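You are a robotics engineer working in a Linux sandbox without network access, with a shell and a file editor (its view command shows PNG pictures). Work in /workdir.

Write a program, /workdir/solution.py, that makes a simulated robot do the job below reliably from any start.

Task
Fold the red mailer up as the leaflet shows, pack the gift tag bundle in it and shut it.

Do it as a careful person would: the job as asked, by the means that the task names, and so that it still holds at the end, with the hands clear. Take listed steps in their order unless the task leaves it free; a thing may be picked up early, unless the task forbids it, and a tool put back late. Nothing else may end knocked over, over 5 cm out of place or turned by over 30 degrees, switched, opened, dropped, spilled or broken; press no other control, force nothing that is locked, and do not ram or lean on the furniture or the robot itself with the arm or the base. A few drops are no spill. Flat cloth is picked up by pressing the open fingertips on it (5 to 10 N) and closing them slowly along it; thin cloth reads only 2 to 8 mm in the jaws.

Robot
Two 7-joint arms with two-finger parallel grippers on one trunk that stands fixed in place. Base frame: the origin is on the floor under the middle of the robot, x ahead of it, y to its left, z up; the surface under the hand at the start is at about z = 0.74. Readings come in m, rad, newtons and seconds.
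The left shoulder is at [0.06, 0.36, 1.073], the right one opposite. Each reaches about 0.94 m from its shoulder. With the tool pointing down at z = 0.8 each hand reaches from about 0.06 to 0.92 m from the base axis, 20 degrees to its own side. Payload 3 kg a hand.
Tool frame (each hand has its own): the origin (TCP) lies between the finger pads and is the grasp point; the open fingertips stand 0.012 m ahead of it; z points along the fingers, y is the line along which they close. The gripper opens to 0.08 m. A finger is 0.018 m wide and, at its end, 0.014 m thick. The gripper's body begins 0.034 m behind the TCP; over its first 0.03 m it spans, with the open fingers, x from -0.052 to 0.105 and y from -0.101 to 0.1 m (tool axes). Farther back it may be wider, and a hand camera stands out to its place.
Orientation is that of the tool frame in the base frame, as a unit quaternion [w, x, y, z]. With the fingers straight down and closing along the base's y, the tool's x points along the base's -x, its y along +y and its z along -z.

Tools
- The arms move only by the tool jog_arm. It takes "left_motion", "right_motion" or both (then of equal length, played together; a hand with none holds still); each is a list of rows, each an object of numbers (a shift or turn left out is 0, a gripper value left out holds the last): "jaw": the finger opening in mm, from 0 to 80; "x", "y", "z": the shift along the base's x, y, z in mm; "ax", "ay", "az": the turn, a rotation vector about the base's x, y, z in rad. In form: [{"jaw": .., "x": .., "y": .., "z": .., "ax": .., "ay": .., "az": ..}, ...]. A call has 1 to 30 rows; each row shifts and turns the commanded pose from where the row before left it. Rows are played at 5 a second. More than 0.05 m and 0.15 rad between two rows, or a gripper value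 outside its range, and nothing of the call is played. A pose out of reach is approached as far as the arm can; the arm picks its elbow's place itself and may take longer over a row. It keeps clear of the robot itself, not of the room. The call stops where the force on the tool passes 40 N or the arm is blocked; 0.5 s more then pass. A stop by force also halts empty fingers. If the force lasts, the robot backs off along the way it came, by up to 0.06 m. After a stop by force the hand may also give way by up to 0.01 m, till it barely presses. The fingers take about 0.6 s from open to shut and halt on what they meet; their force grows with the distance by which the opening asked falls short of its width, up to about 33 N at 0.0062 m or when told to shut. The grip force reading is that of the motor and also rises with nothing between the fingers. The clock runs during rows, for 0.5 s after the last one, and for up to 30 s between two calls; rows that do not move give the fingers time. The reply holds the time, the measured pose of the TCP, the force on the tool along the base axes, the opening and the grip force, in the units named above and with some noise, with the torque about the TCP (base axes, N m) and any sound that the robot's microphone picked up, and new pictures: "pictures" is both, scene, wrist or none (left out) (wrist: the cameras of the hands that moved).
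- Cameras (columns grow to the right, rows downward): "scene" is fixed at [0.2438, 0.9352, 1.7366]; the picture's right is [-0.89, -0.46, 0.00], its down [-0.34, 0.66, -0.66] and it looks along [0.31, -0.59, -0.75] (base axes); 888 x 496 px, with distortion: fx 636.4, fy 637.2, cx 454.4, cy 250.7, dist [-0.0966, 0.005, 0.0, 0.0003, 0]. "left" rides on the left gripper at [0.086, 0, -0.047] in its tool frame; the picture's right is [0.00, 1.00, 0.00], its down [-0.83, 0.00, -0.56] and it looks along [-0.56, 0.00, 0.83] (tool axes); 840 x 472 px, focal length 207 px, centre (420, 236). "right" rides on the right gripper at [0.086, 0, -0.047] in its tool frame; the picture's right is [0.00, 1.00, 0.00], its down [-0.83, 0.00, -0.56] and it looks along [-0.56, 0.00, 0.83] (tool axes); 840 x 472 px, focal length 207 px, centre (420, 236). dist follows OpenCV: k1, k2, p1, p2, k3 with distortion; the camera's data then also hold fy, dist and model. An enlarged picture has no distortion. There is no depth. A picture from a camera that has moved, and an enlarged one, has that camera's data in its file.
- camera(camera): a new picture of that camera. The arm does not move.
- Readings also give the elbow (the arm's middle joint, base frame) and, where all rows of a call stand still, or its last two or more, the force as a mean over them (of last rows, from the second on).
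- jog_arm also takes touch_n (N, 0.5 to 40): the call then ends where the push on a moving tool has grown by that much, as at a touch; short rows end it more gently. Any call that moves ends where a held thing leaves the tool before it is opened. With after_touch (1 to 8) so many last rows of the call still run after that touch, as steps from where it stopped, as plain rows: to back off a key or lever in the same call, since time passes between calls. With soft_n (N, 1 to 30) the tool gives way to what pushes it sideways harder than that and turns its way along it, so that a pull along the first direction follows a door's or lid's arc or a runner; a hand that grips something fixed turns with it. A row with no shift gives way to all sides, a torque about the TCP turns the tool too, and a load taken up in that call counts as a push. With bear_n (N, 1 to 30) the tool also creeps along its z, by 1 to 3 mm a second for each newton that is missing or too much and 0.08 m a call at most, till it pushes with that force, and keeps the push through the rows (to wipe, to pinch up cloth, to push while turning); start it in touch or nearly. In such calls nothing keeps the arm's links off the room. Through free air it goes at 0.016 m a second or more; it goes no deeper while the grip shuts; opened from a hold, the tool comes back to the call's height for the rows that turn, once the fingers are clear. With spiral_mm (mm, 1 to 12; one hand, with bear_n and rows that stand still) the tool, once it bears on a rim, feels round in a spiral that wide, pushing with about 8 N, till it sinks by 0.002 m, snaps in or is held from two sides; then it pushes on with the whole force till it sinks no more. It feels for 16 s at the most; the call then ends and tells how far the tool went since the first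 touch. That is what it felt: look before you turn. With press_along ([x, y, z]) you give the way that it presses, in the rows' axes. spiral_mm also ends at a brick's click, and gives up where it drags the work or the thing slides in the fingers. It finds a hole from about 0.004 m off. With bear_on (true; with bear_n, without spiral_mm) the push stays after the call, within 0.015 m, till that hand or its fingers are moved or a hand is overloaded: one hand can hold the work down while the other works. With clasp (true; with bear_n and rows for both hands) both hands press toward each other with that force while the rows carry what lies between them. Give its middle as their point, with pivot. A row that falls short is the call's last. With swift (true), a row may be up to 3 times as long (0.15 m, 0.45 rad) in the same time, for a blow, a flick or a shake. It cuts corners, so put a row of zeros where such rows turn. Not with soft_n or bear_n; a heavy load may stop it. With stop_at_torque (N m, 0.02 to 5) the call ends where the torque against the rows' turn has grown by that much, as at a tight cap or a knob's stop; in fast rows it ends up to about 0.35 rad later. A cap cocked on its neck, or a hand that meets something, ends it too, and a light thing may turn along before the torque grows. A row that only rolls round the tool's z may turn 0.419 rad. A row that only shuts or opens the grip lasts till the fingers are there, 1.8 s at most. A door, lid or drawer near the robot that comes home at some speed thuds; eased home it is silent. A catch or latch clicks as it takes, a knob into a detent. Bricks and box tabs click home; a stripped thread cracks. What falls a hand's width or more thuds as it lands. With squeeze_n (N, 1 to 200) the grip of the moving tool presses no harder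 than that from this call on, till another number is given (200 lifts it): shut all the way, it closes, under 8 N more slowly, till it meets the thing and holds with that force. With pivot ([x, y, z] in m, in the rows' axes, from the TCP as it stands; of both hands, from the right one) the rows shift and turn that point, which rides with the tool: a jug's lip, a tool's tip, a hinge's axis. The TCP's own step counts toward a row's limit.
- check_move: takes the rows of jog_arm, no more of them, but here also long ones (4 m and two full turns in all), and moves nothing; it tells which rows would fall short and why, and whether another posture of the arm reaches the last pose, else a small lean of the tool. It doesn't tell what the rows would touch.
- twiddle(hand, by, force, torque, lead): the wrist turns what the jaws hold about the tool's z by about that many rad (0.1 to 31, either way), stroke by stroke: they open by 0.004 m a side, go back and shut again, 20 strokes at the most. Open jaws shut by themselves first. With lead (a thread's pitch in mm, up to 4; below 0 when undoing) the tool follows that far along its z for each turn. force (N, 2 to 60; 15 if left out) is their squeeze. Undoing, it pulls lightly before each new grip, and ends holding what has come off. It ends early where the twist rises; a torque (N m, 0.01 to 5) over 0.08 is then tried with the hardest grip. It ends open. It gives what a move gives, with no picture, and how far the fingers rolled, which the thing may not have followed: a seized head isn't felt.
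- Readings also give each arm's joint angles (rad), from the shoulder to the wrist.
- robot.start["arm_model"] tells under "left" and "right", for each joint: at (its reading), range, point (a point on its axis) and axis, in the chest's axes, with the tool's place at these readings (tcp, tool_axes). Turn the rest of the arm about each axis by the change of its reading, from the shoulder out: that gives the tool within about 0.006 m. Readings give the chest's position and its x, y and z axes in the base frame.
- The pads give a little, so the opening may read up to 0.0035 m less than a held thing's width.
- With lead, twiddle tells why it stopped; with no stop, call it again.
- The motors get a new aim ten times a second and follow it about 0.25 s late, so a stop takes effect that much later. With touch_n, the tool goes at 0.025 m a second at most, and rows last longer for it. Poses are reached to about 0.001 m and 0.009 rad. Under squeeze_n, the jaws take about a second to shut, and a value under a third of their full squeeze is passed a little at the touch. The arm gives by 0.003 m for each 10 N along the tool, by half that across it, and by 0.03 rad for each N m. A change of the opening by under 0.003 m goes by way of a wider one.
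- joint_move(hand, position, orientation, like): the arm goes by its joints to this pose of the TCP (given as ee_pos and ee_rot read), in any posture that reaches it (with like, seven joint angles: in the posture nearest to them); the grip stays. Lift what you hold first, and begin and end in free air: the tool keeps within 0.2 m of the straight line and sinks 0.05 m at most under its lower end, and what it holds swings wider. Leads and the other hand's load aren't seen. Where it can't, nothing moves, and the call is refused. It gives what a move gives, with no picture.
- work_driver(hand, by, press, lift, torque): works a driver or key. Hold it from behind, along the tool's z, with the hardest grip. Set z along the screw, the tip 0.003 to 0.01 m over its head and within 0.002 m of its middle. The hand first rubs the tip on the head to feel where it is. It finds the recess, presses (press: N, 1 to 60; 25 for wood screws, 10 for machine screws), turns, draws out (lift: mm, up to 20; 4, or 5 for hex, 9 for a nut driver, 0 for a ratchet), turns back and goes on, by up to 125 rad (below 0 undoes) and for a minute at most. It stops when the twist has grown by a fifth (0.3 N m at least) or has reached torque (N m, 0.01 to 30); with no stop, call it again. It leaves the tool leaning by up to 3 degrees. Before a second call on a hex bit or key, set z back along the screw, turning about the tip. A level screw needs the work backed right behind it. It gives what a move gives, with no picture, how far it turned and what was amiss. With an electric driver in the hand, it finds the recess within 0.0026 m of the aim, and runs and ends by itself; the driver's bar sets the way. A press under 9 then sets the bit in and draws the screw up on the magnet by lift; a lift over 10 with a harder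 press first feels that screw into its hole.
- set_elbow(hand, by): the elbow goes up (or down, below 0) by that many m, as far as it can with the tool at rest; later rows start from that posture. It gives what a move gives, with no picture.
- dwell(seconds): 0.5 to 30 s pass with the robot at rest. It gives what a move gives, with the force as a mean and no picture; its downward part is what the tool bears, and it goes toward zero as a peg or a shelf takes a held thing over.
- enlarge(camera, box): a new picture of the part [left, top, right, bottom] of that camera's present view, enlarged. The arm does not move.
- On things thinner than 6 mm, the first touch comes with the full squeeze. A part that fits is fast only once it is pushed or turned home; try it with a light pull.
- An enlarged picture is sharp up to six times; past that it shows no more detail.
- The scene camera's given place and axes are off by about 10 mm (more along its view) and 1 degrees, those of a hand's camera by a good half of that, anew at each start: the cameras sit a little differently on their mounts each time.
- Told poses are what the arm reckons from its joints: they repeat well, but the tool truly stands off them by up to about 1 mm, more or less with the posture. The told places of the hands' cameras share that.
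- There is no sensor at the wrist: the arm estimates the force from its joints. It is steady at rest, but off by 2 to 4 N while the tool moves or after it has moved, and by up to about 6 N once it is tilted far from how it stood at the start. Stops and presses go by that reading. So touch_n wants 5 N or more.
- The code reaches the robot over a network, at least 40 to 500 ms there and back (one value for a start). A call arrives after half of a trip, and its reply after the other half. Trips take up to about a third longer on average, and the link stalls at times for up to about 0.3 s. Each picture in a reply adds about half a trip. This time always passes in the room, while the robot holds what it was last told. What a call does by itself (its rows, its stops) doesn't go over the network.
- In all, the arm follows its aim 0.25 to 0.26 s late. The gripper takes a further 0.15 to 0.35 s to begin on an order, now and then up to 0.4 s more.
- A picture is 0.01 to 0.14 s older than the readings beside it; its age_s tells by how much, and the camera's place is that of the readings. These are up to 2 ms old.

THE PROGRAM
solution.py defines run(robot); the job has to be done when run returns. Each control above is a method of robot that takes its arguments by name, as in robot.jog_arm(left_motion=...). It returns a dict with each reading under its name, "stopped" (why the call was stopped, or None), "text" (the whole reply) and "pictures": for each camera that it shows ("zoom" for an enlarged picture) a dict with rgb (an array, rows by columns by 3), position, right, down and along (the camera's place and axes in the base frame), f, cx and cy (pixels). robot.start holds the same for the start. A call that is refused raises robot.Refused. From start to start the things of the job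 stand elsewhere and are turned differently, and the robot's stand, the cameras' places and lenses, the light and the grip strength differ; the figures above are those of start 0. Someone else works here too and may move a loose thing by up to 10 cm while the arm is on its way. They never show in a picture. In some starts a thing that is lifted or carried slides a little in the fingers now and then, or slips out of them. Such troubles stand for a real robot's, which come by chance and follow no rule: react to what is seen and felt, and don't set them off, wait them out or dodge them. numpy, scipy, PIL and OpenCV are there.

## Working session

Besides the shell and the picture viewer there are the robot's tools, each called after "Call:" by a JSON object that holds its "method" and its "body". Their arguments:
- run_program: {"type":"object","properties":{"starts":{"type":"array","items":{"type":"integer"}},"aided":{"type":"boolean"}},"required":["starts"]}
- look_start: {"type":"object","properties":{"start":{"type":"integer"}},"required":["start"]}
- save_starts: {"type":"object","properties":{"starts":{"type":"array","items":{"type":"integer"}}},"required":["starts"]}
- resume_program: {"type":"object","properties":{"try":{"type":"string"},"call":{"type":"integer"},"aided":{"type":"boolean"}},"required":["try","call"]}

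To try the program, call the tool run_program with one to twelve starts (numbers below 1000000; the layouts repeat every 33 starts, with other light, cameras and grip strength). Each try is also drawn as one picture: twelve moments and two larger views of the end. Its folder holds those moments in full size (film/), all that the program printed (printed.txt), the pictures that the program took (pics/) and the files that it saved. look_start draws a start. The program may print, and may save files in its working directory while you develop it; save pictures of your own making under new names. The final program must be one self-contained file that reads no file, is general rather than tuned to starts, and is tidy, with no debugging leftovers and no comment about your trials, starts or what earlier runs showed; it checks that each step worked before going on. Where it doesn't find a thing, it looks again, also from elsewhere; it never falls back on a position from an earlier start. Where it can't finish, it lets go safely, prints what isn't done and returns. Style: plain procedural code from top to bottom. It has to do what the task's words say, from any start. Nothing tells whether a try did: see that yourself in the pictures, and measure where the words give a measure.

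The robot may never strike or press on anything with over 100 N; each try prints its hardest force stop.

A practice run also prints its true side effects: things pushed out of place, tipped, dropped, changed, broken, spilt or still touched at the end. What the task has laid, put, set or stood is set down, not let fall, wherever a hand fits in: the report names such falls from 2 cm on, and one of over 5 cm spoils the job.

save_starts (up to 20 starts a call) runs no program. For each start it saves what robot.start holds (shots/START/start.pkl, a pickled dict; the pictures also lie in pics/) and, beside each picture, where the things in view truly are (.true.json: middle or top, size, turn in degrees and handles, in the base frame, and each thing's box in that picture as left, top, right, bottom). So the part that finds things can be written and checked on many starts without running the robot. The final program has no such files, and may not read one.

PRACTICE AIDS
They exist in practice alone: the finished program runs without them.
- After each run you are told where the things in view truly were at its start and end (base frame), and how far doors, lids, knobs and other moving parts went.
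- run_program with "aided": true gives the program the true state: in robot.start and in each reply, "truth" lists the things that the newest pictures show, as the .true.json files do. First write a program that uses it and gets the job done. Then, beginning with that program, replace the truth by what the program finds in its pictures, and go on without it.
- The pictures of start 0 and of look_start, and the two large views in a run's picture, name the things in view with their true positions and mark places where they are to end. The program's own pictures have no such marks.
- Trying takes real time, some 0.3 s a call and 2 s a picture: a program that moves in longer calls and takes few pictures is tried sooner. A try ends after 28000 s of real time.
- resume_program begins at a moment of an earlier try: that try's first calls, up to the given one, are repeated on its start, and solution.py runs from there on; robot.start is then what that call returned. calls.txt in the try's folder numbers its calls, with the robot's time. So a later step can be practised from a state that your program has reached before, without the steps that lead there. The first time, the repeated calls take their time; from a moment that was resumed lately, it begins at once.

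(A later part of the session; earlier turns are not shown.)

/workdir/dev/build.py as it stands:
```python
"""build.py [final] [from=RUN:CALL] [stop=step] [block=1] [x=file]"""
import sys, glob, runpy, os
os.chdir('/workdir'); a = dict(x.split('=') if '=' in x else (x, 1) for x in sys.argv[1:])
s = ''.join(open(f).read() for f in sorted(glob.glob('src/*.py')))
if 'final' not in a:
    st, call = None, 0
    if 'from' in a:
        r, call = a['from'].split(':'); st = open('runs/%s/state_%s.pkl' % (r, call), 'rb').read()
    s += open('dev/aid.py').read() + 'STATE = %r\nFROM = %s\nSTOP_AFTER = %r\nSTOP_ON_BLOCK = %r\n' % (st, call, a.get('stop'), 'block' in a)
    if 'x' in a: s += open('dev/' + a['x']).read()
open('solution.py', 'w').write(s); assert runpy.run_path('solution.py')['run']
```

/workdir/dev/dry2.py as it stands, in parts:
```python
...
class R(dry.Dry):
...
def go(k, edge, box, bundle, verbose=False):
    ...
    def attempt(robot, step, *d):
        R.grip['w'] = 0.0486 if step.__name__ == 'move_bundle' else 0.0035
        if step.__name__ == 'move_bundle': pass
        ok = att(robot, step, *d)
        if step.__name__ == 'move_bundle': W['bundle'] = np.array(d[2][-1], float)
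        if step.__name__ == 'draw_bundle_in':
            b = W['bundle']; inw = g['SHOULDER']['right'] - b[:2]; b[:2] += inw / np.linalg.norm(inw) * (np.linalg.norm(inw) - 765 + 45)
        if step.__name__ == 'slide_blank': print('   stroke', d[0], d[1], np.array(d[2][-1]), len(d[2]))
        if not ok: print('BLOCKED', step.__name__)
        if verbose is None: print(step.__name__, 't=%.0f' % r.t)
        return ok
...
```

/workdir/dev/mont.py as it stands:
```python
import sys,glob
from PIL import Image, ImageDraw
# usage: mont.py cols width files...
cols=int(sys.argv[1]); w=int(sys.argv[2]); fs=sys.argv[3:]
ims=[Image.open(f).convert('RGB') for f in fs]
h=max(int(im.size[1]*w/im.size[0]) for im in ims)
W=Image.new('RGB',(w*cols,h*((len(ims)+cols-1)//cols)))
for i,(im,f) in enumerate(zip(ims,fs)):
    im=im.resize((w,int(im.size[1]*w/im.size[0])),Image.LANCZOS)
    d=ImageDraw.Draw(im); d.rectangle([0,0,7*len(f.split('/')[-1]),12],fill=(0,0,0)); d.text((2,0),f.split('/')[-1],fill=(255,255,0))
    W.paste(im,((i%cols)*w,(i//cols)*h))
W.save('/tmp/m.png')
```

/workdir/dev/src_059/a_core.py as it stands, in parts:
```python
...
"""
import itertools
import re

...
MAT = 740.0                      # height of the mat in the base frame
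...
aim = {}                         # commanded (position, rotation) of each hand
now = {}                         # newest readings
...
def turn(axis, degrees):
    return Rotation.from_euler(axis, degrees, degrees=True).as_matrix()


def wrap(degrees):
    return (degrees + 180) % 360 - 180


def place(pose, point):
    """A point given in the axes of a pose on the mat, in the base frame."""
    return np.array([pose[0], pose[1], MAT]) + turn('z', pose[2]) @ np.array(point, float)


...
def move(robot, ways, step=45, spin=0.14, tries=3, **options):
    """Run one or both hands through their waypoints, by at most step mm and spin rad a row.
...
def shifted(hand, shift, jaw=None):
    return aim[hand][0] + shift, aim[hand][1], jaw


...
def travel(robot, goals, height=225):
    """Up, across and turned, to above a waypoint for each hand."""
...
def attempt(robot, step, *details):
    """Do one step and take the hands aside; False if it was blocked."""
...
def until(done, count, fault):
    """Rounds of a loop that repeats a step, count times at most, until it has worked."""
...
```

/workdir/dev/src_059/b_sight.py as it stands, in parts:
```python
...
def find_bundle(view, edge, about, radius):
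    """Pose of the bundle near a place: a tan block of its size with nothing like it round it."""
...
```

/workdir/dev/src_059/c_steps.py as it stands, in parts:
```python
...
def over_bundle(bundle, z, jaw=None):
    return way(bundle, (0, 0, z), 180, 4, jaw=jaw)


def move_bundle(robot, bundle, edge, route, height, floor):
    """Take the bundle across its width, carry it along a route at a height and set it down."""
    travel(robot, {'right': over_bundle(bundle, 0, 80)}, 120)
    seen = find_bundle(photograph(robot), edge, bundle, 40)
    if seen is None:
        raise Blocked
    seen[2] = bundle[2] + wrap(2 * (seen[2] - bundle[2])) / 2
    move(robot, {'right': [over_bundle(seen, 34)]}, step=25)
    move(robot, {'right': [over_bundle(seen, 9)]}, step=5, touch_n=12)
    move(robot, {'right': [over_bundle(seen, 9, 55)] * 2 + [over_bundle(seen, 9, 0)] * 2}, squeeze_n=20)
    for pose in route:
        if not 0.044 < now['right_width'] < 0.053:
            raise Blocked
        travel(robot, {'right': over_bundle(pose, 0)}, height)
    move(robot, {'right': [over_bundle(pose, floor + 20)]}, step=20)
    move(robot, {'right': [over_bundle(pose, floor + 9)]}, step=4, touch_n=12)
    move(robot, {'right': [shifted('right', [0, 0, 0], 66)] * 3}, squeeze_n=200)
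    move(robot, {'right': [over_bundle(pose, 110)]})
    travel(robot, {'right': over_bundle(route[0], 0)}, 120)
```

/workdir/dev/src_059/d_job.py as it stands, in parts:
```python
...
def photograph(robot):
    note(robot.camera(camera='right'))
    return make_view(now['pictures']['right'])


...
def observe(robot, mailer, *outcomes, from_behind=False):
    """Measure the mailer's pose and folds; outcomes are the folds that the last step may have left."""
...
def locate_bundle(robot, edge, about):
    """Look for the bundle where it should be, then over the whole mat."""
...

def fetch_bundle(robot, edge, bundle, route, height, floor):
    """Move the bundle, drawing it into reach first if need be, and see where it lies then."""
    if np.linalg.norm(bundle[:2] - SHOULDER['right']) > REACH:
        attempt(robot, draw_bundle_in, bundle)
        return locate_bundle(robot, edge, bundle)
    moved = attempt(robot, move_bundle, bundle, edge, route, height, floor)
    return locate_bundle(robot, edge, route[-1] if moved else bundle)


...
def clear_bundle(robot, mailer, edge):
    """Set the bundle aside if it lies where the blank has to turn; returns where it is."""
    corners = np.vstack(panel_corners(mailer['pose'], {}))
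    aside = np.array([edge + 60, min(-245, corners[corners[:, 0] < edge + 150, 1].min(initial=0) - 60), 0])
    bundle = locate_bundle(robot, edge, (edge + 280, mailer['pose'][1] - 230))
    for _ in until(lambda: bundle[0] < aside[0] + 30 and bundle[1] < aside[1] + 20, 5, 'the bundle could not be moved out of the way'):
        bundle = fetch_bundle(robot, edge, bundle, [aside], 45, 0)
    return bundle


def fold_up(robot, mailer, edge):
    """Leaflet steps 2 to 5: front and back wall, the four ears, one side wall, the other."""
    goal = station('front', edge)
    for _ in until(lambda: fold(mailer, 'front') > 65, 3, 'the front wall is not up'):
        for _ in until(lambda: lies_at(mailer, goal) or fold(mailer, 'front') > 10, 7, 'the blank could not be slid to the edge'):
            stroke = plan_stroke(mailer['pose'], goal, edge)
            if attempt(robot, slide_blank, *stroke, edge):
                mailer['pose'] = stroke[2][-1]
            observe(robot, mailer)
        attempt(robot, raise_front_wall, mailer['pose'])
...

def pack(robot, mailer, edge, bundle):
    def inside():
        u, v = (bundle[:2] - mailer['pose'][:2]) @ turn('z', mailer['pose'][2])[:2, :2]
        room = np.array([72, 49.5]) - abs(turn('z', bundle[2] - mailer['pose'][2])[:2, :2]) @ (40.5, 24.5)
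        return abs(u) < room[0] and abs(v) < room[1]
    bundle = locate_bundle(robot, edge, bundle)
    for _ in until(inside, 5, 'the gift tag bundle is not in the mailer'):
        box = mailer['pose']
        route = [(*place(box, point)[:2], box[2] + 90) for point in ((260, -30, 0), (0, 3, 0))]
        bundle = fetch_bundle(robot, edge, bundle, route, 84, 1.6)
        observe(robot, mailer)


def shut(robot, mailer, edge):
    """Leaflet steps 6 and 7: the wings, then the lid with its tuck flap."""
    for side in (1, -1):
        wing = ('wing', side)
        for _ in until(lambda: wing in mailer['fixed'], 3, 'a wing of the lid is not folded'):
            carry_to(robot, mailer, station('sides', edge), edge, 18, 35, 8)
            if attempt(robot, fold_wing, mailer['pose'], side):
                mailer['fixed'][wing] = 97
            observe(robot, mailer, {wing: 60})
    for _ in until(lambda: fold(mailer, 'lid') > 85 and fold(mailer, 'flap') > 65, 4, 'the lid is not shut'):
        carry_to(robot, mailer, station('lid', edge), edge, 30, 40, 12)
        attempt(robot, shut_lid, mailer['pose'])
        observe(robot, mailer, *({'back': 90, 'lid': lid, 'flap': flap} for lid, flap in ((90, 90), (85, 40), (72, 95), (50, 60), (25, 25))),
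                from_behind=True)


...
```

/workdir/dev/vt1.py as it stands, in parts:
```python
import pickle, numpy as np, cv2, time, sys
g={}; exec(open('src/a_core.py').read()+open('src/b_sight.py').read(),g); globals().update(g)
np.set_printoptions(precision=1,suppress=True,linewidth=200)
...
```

```bash
cd /workdir && sed -n 100,120p runs/060_start43/log.txt | cut -c1-220; sed -n 126,140p runs/060_start43/log.txt | cut -c1-220; grep -n 'rock_mailer' runs/060_start3[49]/log.txt | cut -c1-220 | head -8; python dev/mont.py 2 1400 runs/003_start0/pics/00[1-4]_zoom.png
```

```text
  fold_ears:15 #163 t=371 L[-101.9 38.4 26.2] f[2 -1 4] R[52.2 -53.6 27.1] f[0 2 0] w2.0 | bwa=84 fwa=90 lbe=150 lfe=82 rbe=78 rfe=81 [1 0 1] y-1 t0
  fold_ears:17 #164 t=374 L[-199.5 23.1 70.3] f[1 0 2] R[52.4 -53.8 27.0] f[2 2 -1] w2.0 | bwa=81 fwa=90 lbe=77 lfe=82 rbe=78 rfe=81 [1 -1 1] y-1 t0
* seen #171 t=390 [636.3 11.8 -91.9] sh0.89 err[-0.2 -0.3 -0.1] front=91 back=83 lid=-18 flap=6 fe+=71 be+=74 fe-=70 be-=72 | bwa=80 l=-13 rbe=78 rfe=81
  pinch_front_wall:6 #173 t=396 R[52.0 -54.3 27.1] f[0 1 -1] | bwa=80 fwa=90 l=-13 lbe=77 lfe=82 rbe=78 rfe=81 [-0 -0 1] y-0 t0
  pinch_front_wall:7 #174 t=397 R[52.0 -54.3 27.1] f[0 1 -1] w2.0 | bwa=80 fwa=90 l=-13 lbe=77 lfe=82 rbe=78 rfe=81 [-0 -1 1] y-0 t0
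  rock_mailer:8 #175 t=403 R[50.2 -54.3 39.4] f[-2 -3 18] w1.7 | bwa=76 fwa=90 l=-13 lbe=76 lfe=81 lowa=7 lwat=1 rbe=77 rfe=81 riwa=1 rowa=20 rwat=1 [-14 -1 29] y-0 t19
  rock_mailer:9 #176 t=404 R[52.3 -53.9 26.7] f[0 2 0] | bwa=75 fwa=91 l=-13 lbe=76 lfe=81 lowa=4 rbe=77 rfe=68 riwa=1 rowa=4 rwat=1 [-8 2 1] y-1 t0
  rock_mailer:10 #177 t=406 R[52.2 -53.8 26.7] f[-1 2 0] w2.0 | bwa=75 fwa=90 l=-13 lbe=76 lfe=81 lowa=4 rbe=77 rfe=68 riwa=1 rowa=4 rwat=1 [-9 -1 1] y-0 t0
  close_side:6 #178 t=407 R[52.2 -54.0 26.7] f[-0 1 7] w2.0 | bwa=75 fwa=90 l=-13 lbe=76 lfe=81 lowa=4 rbe=77 rfe=68 riwa=1 rowa=4 rwat=1 [-9 -1 1] y-0 t0
  right_back_wall:7 #180 t=413 L[-56.6 107.5 170.5] f[-0 0 1] R[52.4 -54.0 26.7] f[1 2 6] w2.0 | bwa=75 fwa=90 l=-13 lbe=76 lfe=81 rbe=77 rfe=68 riwa=1 rowa=4 rwat=1 [-9 -1 1] y-0 t0
  right_back_wall:8 #181 t=418 R[52.4 -54.1 26.7] f[0 2 6] w2.0 | bwa=88 fwa=90 l=-3 lbe=76 lfe=81 rbe=77 rfe=68 riwa=1 rlwi=-1 rowa=3 rwat=1 [-9 -1 1] y-0 t0
  roll_side_wall:11 #183 t=422 L[-198.0 -5.2 16.5] f[-1 1 1] w0.0 R[52.5 -54.2 26.7] f[0 1 7] w2.0 | bwa=88 fwa=90 lbe=76 lfe=81 lowa=4 rbe=77 rfe=68 riwa=1 rlwi=-1 rowa=3 rwat=1 [-8 -1 1] y-0 t0
  roll_side_wall:12 #184 t=430 L[-81.2 -11.9 47.2] f[0 -1 2] R[52.7 -54.3 26.7] f[-0 1 6] w2.0 | bwa=87 fwa=90 l=-3 lbe=76 lfe=81 lowa=4 rbe=77 rfe=68 rowa=3 rwat=1 [-8 -1 1] y-0 t0
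  roll_side_wall:12 #185 t=431 L[-80.1 -12.2 33.1] f[1 -1 2] R[52.7 -54.3 26.7] f[1 1 7] w2.0 | bwa=87 fwa=90 lbe=76 lfe=81 lowa=4 rbe=77 rfe=68 riwa=1 rowa=3 rwat=1 [-8 -1 1] y-0 t0
  roll_side_wall:14 #186 t=432 L[-72.4 -12.4 30.8] f[1 -2 2] R[52.7 -54.3 26.7] f[2 1 6] w2.0 | bwa=87 fwa=90 l=-3 lbe=76 lfe=95 lowa=4 rbe=77 rfe=68 rowa=3 rwat=1 [-8 -1 1] y-0 t0
  roll_side_wall:14 #187 t=434 L[-72.4 -11.8 23.1] f[-0 -1 2] R[52.7 -54.3 26.7] f[2 2 6] w2.0 | bwa=87 fwa=90 lbe=76 lfe=95 lowa=4 rbe=77 rfe=68 riwa=1 rowa=3 rwat=1 [-8 -1 1] y-0 t0
  roll_side_wall:14 #188 t=435 L[-73.8 -11.9 15.5] f[-0 -1 1] R[52.7 -54.3 26.7] f[-0 2 6] w2.0 | bwa=87 fwa=90 lbe=76 lfe=95 lowa=4 rbe=77 rfe=68 riwa=1 rowa=3 rwat=1 [-8 -1 1] y-0 t0
  roll_side_wall:14 #189 t=437 L[-76.3 -12.0 10.5] f[1 -0 1] R[52.7 -54.3 26.7] f[1 1 5] w2.0 | bwa=87 fwa=90 lbe=76 lfe=95 lowa=4 rbe=77 rfe=68 riwa=1 rowa=3 rwat=1 [-8 -1 1] y-0 t0
  roll_side_wall:14 #190 t=438 L[-79.2 -12.2 11.5] f[0 -1 1] R[52.8 -54.3 26.7] f[1 2 6] w2.0 | bwa=87 fwa=90 lbe=76 lfe=95 lowa=4 rbe=77 rfe=68 riwa=1 rowa=3 rwat=1 [-8 -1 1] y-0 t0
  roll_side_wall:14 #191 t=440 L[-83.0 -12.6 12.7] f[-0 -1 1] R[52.8 -54.3 26.7] f[0 1 6] w2.0 | bwa=87 fwa=90 lbe=76 lfe=95 lowa=4 rbe=77 rfe=68 riwa=1 rowa=3 rwat=1 [-8 -1 1] y-0 t0
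  roll_side_wall:14 #192 t=442 L[-89.1 -11.6 13.6] f[-7 -0 2] w1.7 R[54.7 -53.9 26.6] f[4 1 6] w2.0 | bwa=87 fwa=90 lbe=76 lfe=91 lowa=4 rbe=77 rfe=68 riwa=1 rowa=3 rwat=1 [-6 -0 1] y-0 t0
* seen #202 t=466 [637.3 14.9 -90.2] sh0.85 err[-1.1 -0.3 0.2] front=91 back=88 lid=-6 flap=2 fe+=71 be+=75 fe-=70 be-=75 | fwa=90 l=-4 rbe=77 rfe=68 riwa=1 rlwi=-1 rowa=3 rwat=1
  pinch_front_wall:6 #204 t=473 R[51.7 -53.8 27.4] f[1 0 0] | bwa=87 fwa=90 l=-4 lbe=76 lfe=82 lowa=4 rbe=77 rfe=68 riwa=1 rlwi=-1 rowa=3 rwat=1 [-1 -0 1] y0 t0
  pinch_front_wall:7 #205 t=474 R[51.6 -53.8 27.4] f[0 0 0] w2.0 | bwa=87 fwa=90 l=-4 lbe=76 lfe=82 lowa=4 rbe=77 rfe=68 riwa=1 rlwi=-1 rowa=3 rwat=1 [-1 -0 1] y0 t0
  rock_mailer:8 #206 t=480 R[49.7 -55.1 32.3] f[1 2 1] w2.0 | bwa=78 fwa=88 l=-5 lbe=76 lfe=82 lowa=24 rbe=77 rfe=68 riwa=1 rlwi=-1 rowa=3 rwat=1 [-5 -2 5] y0 t3
  rock_mailer:9 #207 t=481 R[51.4 -53.6 27.8] f[-0 2 -0] | bwa=79 fwa=89 l=-5 lbe=76 lfe=82 lowa=22 rbe=77 rfe=68 riwa=1 rlwi=-1 rowa=3 rwat=1 [-2 1 1] y-1 t0
  rock_mailer:10 #208 t=482 R[51.5 -53.5 28.1] f[0 2 -0] w2.0 | bwa=79 fwa=89 l=-5 lbe=76 lfe=82 lowa=21 rbe=77 rfe=68 riwa=1 rlwi=-1 rowa=3 rwat=1 [-3 -0 1] y0 t0
  close_side:6 #209 t=483 R[51.5 -53.7 27.8] f[-3 2 6] w2.0 | bwa=79 fwa=90 l=-5 lbe=76 lfe=82 lowa=20 rbe=77 rfe=68 riwa=1 rlwi=-1 rowa=3 rwat=1 [-3 -0 1] y0 t0
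  right_back_wall:7 #211 t=489 L[-57.0 107.6 171.6] f[0 0 3] R[51.7 -53.7 27.8] f[1 2 9] w2.0 | bwa=79 fwa=90 l=-5 lbe=76 lfe=82 rbe=77 rfe=68 riwa=1 rlwi=-1 rowa=3 rwat=1 [-3 -0 1] y0 t0
  right_back_wall:8 #212 t=495 R[51.7 -53.7 27.7] f[1 1 6] w2.0 | bwa=88 fwa=90 lbe=76 lfe=82 rbe=77 rfe=68 riwa=1 rlwi=-1 rowa=3 rwat=1 [-3 -0 1] y0 t0
  roll_side_wall:11 #214 t=498 L[-197.0 -4.7 17.4] f[-0 -0 2] w0.0 R[51.7 -53.8 27.7] f[1 2 5] w2.0 | bwa=88 fwa=90 lbe=76 lfe=82 lowa=19 rbe=77 rfe=68 riwa=1 rlwi=-1 rowa=3 rwat=1 [-3 -0 1] y0 t0
  roll_side_wall:12 #215 t=506 L[-80.4 -12.3 48.0] f[1 -1 4] R[52.8 -53.8 27.9] f[1 2 5] w2.0 | bwa=81 fwa=90 lbe=96 lfe=90 liwa=26 lowa=90 lwat=76 rbe=77 rfe=68 riwa=1 rowa=3 rwat=1 [-2 -0 1] y0 t0
  roll_side_wall:12 #216 t=507 L[-79.8 -12.2 33.8] f[2 -2 4] R[52.8 -53.8 28.0] f[2 2 6] w2.0 | bwa=82 fwa=90 lbe=94 lfe=90 liwa=54 lowa=90 lwat=74 rbe=77 rfe=68 riwa=1 rowa=3 rwat=1 [-2 -0 1] y0 t0
  roll_side_wall:14 #217 t=508 L[-71.7 -12.5 32.0] f[1 -0 3] R[52.7 -53.9 28.0] f[2 3 6] w2.0 | bwa=82 fwa=90 lbe=92 lfe=89 liwa=51 lowa=89 lwat=76 rbe=77 rfe=68 riwa=1 rowa=3 rwat=1 [-2 -0 1] y0 t0
  roll_side_wall:14 #218 t=510 L[-71.6 -12.1 23.9] f[3 -1 3] R[52.6 -53.9 28.0] f[2 2 7] w2.0 | bwa=82 fwa=90 lbe=92 lfe=90 liwa=58 lowa=89 lwat=78 rbe=77 rfe=68 riwa=1 rowa=3 rwat=1 [-2 -0 1] y0 t0
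  roll_side_wall:14 #219 t=512 L[-73.3 -12.0 16.5] f[1 -1 2] R[52.6 -53.9 28.0] f[2 -0 6] w2.0 | bwa=84 fwa=90 lbe=89 lfe=89 liwa=57 lowa=89 lwat=88 rbe=77 rfe=68 riwa=1 rowa=3 rwat=1 [-2 -0 1] y0 t0
runs/060_start34/log.txt:74:  rock_mailer:8 #139 t=333 R[50.3 -54.5 31.3] f[-3 1 -0] w1.7 | bwa=78 fwa=88 l=-12 lbe=76 lfe=80 lowa=20 rbe=76 rfe=82 [-0 -1 3] y0 t2
runs/060_start34/log.txt:75:  rock_mailer:9 #140 t=335 R[51.7 -53.3 26.9] f[-2 1 -0] | bwa=78 fwa=89 l=-12 lbe=76 lfe=80 lowa=19 rbe=76 rfe=82 [-1 -0 1] y0 t0
runs/060_start34/log.txt:76:  rock_mailer:10 #141 t=336 R[51.6 -53.2 27.2] f[-2 1 0] w1.7 | bwa=77 fwa=89 l=-12 lbe=76 lfe=80 lowa=18 rbe=76 rfe=82 [-1 -0 1] y0 t0
runs/060_start34/log.txt:100:  rock_mailer:8 #173 t=408 L[-51.5 -54.3 31.5] f[-0 -0 -1] w1.7 | bwa=84 fwa=90 l=-2 lbe=89 lfe=90 liwa=90 lowa=89 lwat=89 rbe=76 rfe=84 rowa=25 [1 0 5] y-0 t0
runs/060_start34/log.txt:101:  rock_mailer:9 #174 t=410 L[-52.3 -54.2 27.3] f[-1 -1 1] | bwa=84 fwa=90 l=-2 lbe=89 lfe=90 liwa=90 lowa=89 lwat=89 rbe=76 rfe=84 rowa=23 [-0 -0 1] y1 t0
runs/060_start34/log.txt:102:  rock_mailer:10 #175 t=411 L[-52.3 -54.2 27.2] f[-1 -1 1] w1.7 | bwa=84 fwa=90 l=-2 lbe=89 lfe=90 liwa=90 lowa=89 lwat=89 rbe=76 rfe=84 rowa=23 [-0 -0 1] y-0 t0
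runs/060_start39/log.txt:103:  rock_mailer:8 #182 t=392 R[50.0 -54.3 30.9] f[2 -2 0] w1.9 | bwa=77 fwa=89 l=-13 lbe=75 lfe=81 lowa=22 rbe=75 rfe=82 [-1 -2 3] y-0 t2
runs/060_start39/log.txt:104:  rock_mailer:9 #183 t=393 R[51.6 -54.3 27.1] f[2 -2 0] | bwa=77 fwa=89 l=-13 lbe=75 lfe=80 lowa=19 rbe=75 rfe=82 [-0 -1 1] y-0 t0
```

View /tmp/m.png

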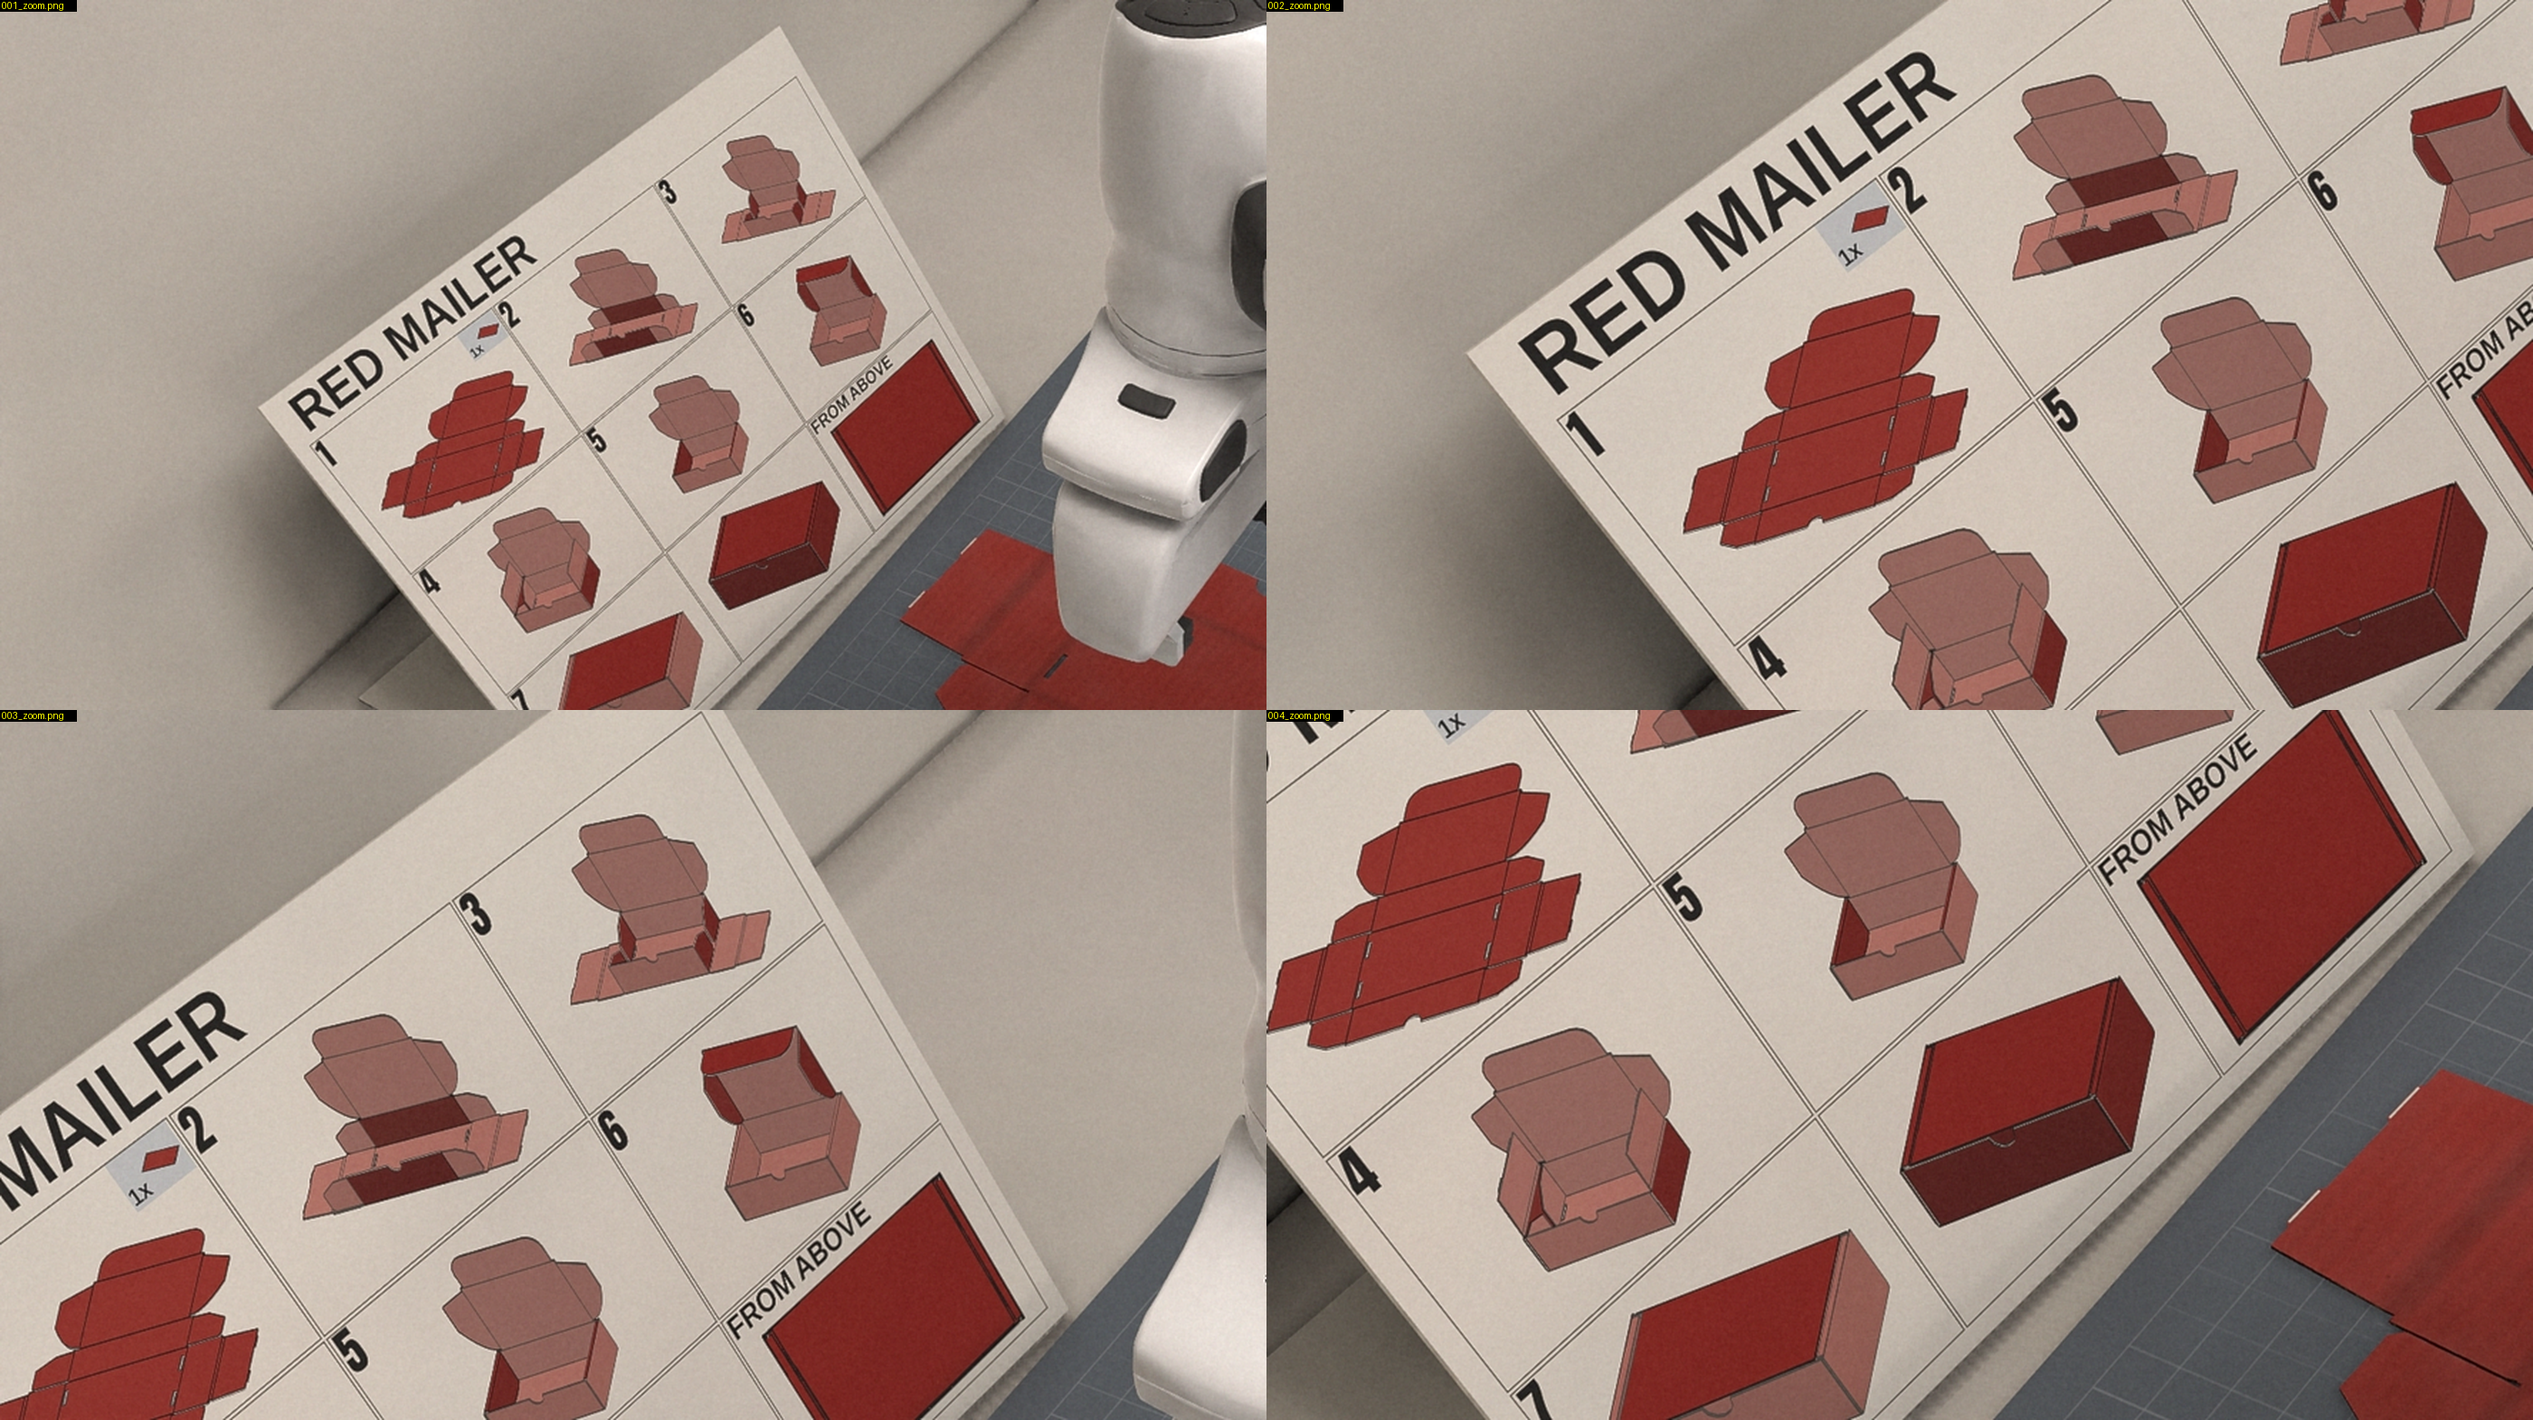

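```bash
cd /workdir && python - <<'EOF'
import re
p='src/c_steps.py'; s=open(p).read()
old=s[s.index('def move_bundle'):]
new='''def set_bundle_down(robot, floor):
    """Lower the bundle, if it is still in the fingers, until it rests on something."""
    if now['right_width'] > 0.015:
        with contextlib.suppress(Blocked):
            move(robot, {'right': [shifted('right', [0, 0, MAT + floor + 21 - aim['right'][0][2]])]}, step=4, touch_n=12)
    move(robot, {'right': [shifted('right', 0, 66)] * 3}, squeeze_n=200)


def move_bundle(robot, bundle, edge, route, floor):
    """Take the bundle across its width, carry it along a route of (pose, height) and set it down."""
    travel(robot, {'right': over_bundle(bundle, 0, 80)}, 120)
    seen = find_bundle(photograph(robot), edge, bundle, 40)
    if seen is None:
        raise Blocked
    seen[2] = bundle[2] + wrap(2 * (seen[2] - bundle[2])) / 2
    move(robot, {'right': [over_bundle(seen, 34)]}, step=25)
    move(robot, {'right': [over_bundle(seen, 9)]}, step=5, touch_n=12)
    move(robot, {'right': [over_bundle(seen, 9, 55)] * 2 + [over_bundle(seen, 9, 0)] * 2}, squeeze_n=20)
    try:
        for pose, height in route:
            if not 0.044 < now['right_width'] < 0.053:
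                raise Blocked
            travel(robot, {'right': over_bundle(pose, 0)}, height)
        if now['right_width'] < 0.015:
            raise Blocked
        move(robot, {'right': [over_bundle(pose, floor + 20)]}, step=20)
    finally:
        set_bundle_down(robot, floor)
    move(robot, {'right': [over_bundle(pose, 110)]})
    travel(robot, {'right': over_bundle(route[0][0], 0)}, 120)
'''
s=s.replace(old,new); open(p,'w').write(s)
p='src/a_core.py'; s=open(p).read()
s=s.replace('import itertools\n','import contextlib\nimport itertools\n'); open(p,'w').write(s)
p='src/d_job.py'; s=open(p).read()
s=s.replace('def fetch_bundle(robot, edge, bundle, route, height, floor):','def fetch_bundle(robot, edge, bundle, route, floor):')
s=s.replace('attempt(robot, move_bundle, bundle, edge, route, height, floor)\n    return locate_bundle(robot, edge, route[-1] if moved else bundle)','attempt(robot, move_bundle, bundle, edge, route, floor)\n    return locate_bundle(robot, edge, route[-1][0] if moved else bundle)')
s=s.replace('fetch_bundle(robot, edge, bundle, [aside], 45, 0)','fetch_bundle(robot, edge, bundle, [(aside, 45)], 0)')
old=s[s.index('def pack('):s.index('def shut(')]
new='''def pack(robot, mailer, edge, bundle):
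    """Lay the bundle on the mailer's floor, coming in over the right side wall."""
    def offset():
        return (bundle[:2] - mailer['pose'][:2]) @ turn('z', mailer['pose'][2])[:2, :2]

    def inside():
        room = np.array([72, 49.5]) - abs(turn('z', bundle[2] - mailer['pose'][2])[:2, :2]) @ (40.5, 24.5)
        return all(abs(offset()) < room)
    bundle = locate_bundle(robot, edge, bundle)
    for _ in until(inside, 5, 'the gift tag bundle is not in the mailer'):
        box = mailer['pose']
        beside, middle = ((*place(box, point)[:2], box[2] + 90) for point in ((240, -30, 0), (0, 3, 0)))
        bundle = fetch_bundle(robot, edge, bundle, [(beside, 45 if offset()[0] > 180 else 90), (middle, 90)], 1.6)
        observe(robot, mailer)


'''
s=s.replace(old,new)
s=s.replace('"""Leaflet steps 2 to 5: front and back wall, the four ears, one side wall, the other."""','"""Leaflet steps 2 to 5: front and back wall, the four ears, each side wall up and rolled in."""')
open(p,'w').write(s)
s=open('dev/dry2.py').read().replace("np.array(d[2][-1], float)\n","np.array(d[2][-1][0], float)\n"); open('dev/dry2.py','w').write(s)
EOF
grep -n "^\* seen\|^\* bundle" runs/060_start43/log.txt runs/060_start52/log.txt | cut -c1-110 | grep -A3 -B3 'bundle #2[0-9][0-9]'; grep -n 'move_bundle' runs/060_start43/log.txt | tail -8 | cut -c1-120
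```

```text
runs/060_start43/log.txt:126:* seen #202 t=466 [637.3 14.9 -90.2] sh0.85 err[-1.1 -0.3 0.2] front=91 back=88 l
runs/060_start43/log.txt:152:* seen #235 t=541 [637.6 16.6 -90.9] sh0.77 err[0.6 -0.6 0.9] back=88 lid=-6 flap
runs/060_start43/log.txt:176:* seen #265 t=604 [637.7 16.4 -90.9] sh0.95 err[-0.5 -0.7 -0.1] back=87 lid=-5 fl
runs/060_start43/log.txt:177:* bundle #267 [505.0 -244.0 0.0] true [503 -245 751 0]
runs/060_start43/log.txt:178:* bundle #269 [502.0 -245.0 0.0] true [503 -245 751 0]
runs/060_start43/log.txt:186:* bundle #284 [640.0 17.0 0.0] true [642 16 753 -1]
runs/060_start43/log.txt:187:* seen #287 t=640 [637.9 16.3 -90.8] sh0.89 err[-0.7 -0.9 -0.2] back=87 lid=-4 fl
runs/060_start43/log.txt:204:* seen #311 t=690 [638.7 16.8 -90.9] sh0.92 err[-1.2 -1.7 -0.1] back=86 lid=-2 fl
runs/060_start43/log.txt:221:* seen #334 t=742 [639.4 16.1 -91.1] sh0.83 err[-0.9 -1.4 0.1] back=84 lid=-1 fla
--
runs/060_start52/log.txt:95:* seen #169 t=422 [637.4 16.2 -89.5] sh0.88 err[0.2 0.6 -0.5] front=91 back=84 lid
runs/060_start52/log.txt:121:* seen #203 t=505 [637.1 20.2 -89.3] sh0.81 err[0.2 -1.1 0.3] back=88 lid=-4 flap
runs/060_start52/log.txt:145:* seen #234 t=576 [636.7 19.1 -88.7] sh0.85 err[-0.8 0.4 -0.3] back=87 lid=-3 fla
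runs/060_start52/log.txt:146:* bundle #236 [458.0 -245.0 0.0] true [458 -244 751 1]
runs/060_start52/log.txt:147:* bundle #238 [458.0 -245.0 0.0] true [458 -244 751 1]
runs/060_start52/log.txt:155:* bundle #253 [638.0 17.0 0.0] true [639 19 753 2]
runs/060_start52/log.txt:156:* seen #257 t=618 [636.7 19.6 -88.6] sh0.97 err[-0.4 0.3 -0.4] back=88 lid=-3 fla
runs/060_start52/log.txt:173:* seen #280 t=669 [635.4 19.5 -88.5] sh0.93 err[-0.5 -1.4 -0.5] back=85 lid=-0 fl
runs/060_start52/log.txt:190:* seen #303 t=720 [636.0 20.0 -88.3] sh0.90 err[-1.0 -1.0 -0.7] back=85 lid=0 fla
14:* BLOCKED move_bundle
179:  move_bundle:7 #270 t=610 R[264.2 -131.0 33.8] f[-0 0 1] | bwa=86 fwa=90 l=-2 rbe=89 rfe=90 riwa=92 rlwi=-1 rowa=90
180:  move_bundle:8 #271 t=612 R[263.9 -131.0 9.3] f[1 -1 1] | bwa=86 fwa=90 l=-2 rbe=89 rfe=90 riwa=92 rlwi=-1 rowa=90 
181:  move_bundle:9 #272 t=614 R[264.0 -131.2 9.1] f[0 -0 1] w48.7 | bwa=86 fwa=90 l=-2 rbe=89 rfe=90 riwa=92 rlwi=-1 ro
182:  move_bundle:14 #276 t=620 R[1.2 3.8 21.6] f[1 0 1] w48.7 | bwa=86 fwa=90 l=-2 lbe=89 lfe=90 liwa=91 lowa=89 lwat=8
183:  move_bundle:15 #277 t=622 R[0.7 3.6 11.0] f[1 0 2] w48.7 | bwa=86 fwa=90 l=-2 lbe=89 lfe=90 liwa=91 lowa=89 lwat=8
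184:  move_bundle:16 #278 t=623 R[0.7 3.5 11.0] f[0 -0 2] | bwa=86 fwa=90 l=-2 lbe=89 lfe=90 liwa=91 lowa=89 lwat=88 rbe
185:  move_bundle:17 #279 t=625 R[1.7 4.0 109.6] f[-0 2 -0] | bwa=86 fwa=90 l=-2 liwa=91 lowa=89 lwat=88 rbe=89 riwa=92 
```

```bash
cd /workdir && sed -i "s/R.grip\['w'\] = 0.0486 if step.__name__ == 'move_bundle' else 0.0035/R.grip['w'] = {'move_bundle': 0.0486, 'close_side': 0.0035}.get(step.__name__, 0.0035)/" dev/dry2.py && cat > /tmp/d2.py <<'EOF'
import sys; sys.path.insert(0,'dev'); import dry2
src=dry2.load
def load():
    g=src(); r=g['roll_side_wall']
    def roll(*a):
        dry2.R.grip['w']=0.007; r(*a); dry2.R.grip['w']=0.0035
    g['roll_side_wall']=roll; return g
dry2.load=load
dry2.go(22, 397, (586,67,68), (730,-160,18))
EOF
timeout 550 python /tmp/d2.py 2>&1 | tail -30; python dev/build.py final; python -m pyflakes solution.py; wc -l solution.py; awk 'length>150' solution.py | wc -l
```

```text
---- 22 397 [586  67  68] [ 730 -160   18]
   stroke (1, 1) (0, 0) [555. 130.  -3.] 10
   stroke (-1, 1) (0, 0) [456. 136. -90.] 15
!! raise_front_wall:11: arms=16(block/body)
!! raise_front_wall:12: arms=17(block/body)
!! press:6<raise_back_wall:10: table=1(r cam/table)
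!! raise_back_wall:12: table=6(l body/table)
!! raise_back_wall:13: table=6(l body/table)
!! raise_back_wall:17: arms=15(block/block) table=6(r cam/table)
!! roll_side_wall:12<roll:1<close_side:9: arms=17(body/block)
!! roll_side_wall:12<roll:1<close_side:9: arms=15(body/block)
!! roll_side_wall:14<roll:1<close_side:9: arms=9(body/block)
!! roll_side_wall:14<roll:1<close_side:9: arms=9(body/block)
!! roll_side_wall:14<roll:1<close_side:9: arms=10(body/block)
!! roll_side_wall:14<roll:1<close_side:9: arms=11(body/block)
!! roll_side_wall:14<roll:1<close_side:9: arms=16(body/block)
!! roll_side_wall:12<roll:1<close_side:9: arms=17(block/body)
!! roll_side_wall:12<roll:1<close_side:9: arms=15(block/body)
!! roll_side_wall:14<roll:1<close_side:9: arms=9(block/body)
!! roll_side_wall:14<roll:1<close_side:9: arms=9(block/body)
!! roll_side_wall:14<roll:1<close_side:9: arms=9(block/body)
!! roll_side_wall:14<roll:1<close_side:9: arms=11(block/body)
!! roll_side_wall:14<roll:1<close_side:9: arms=16(block/body)
The mailer is folded, packed and shut.
t=685 calls 309
980 solution.py
2
python3.13: No module named pyflakes
```

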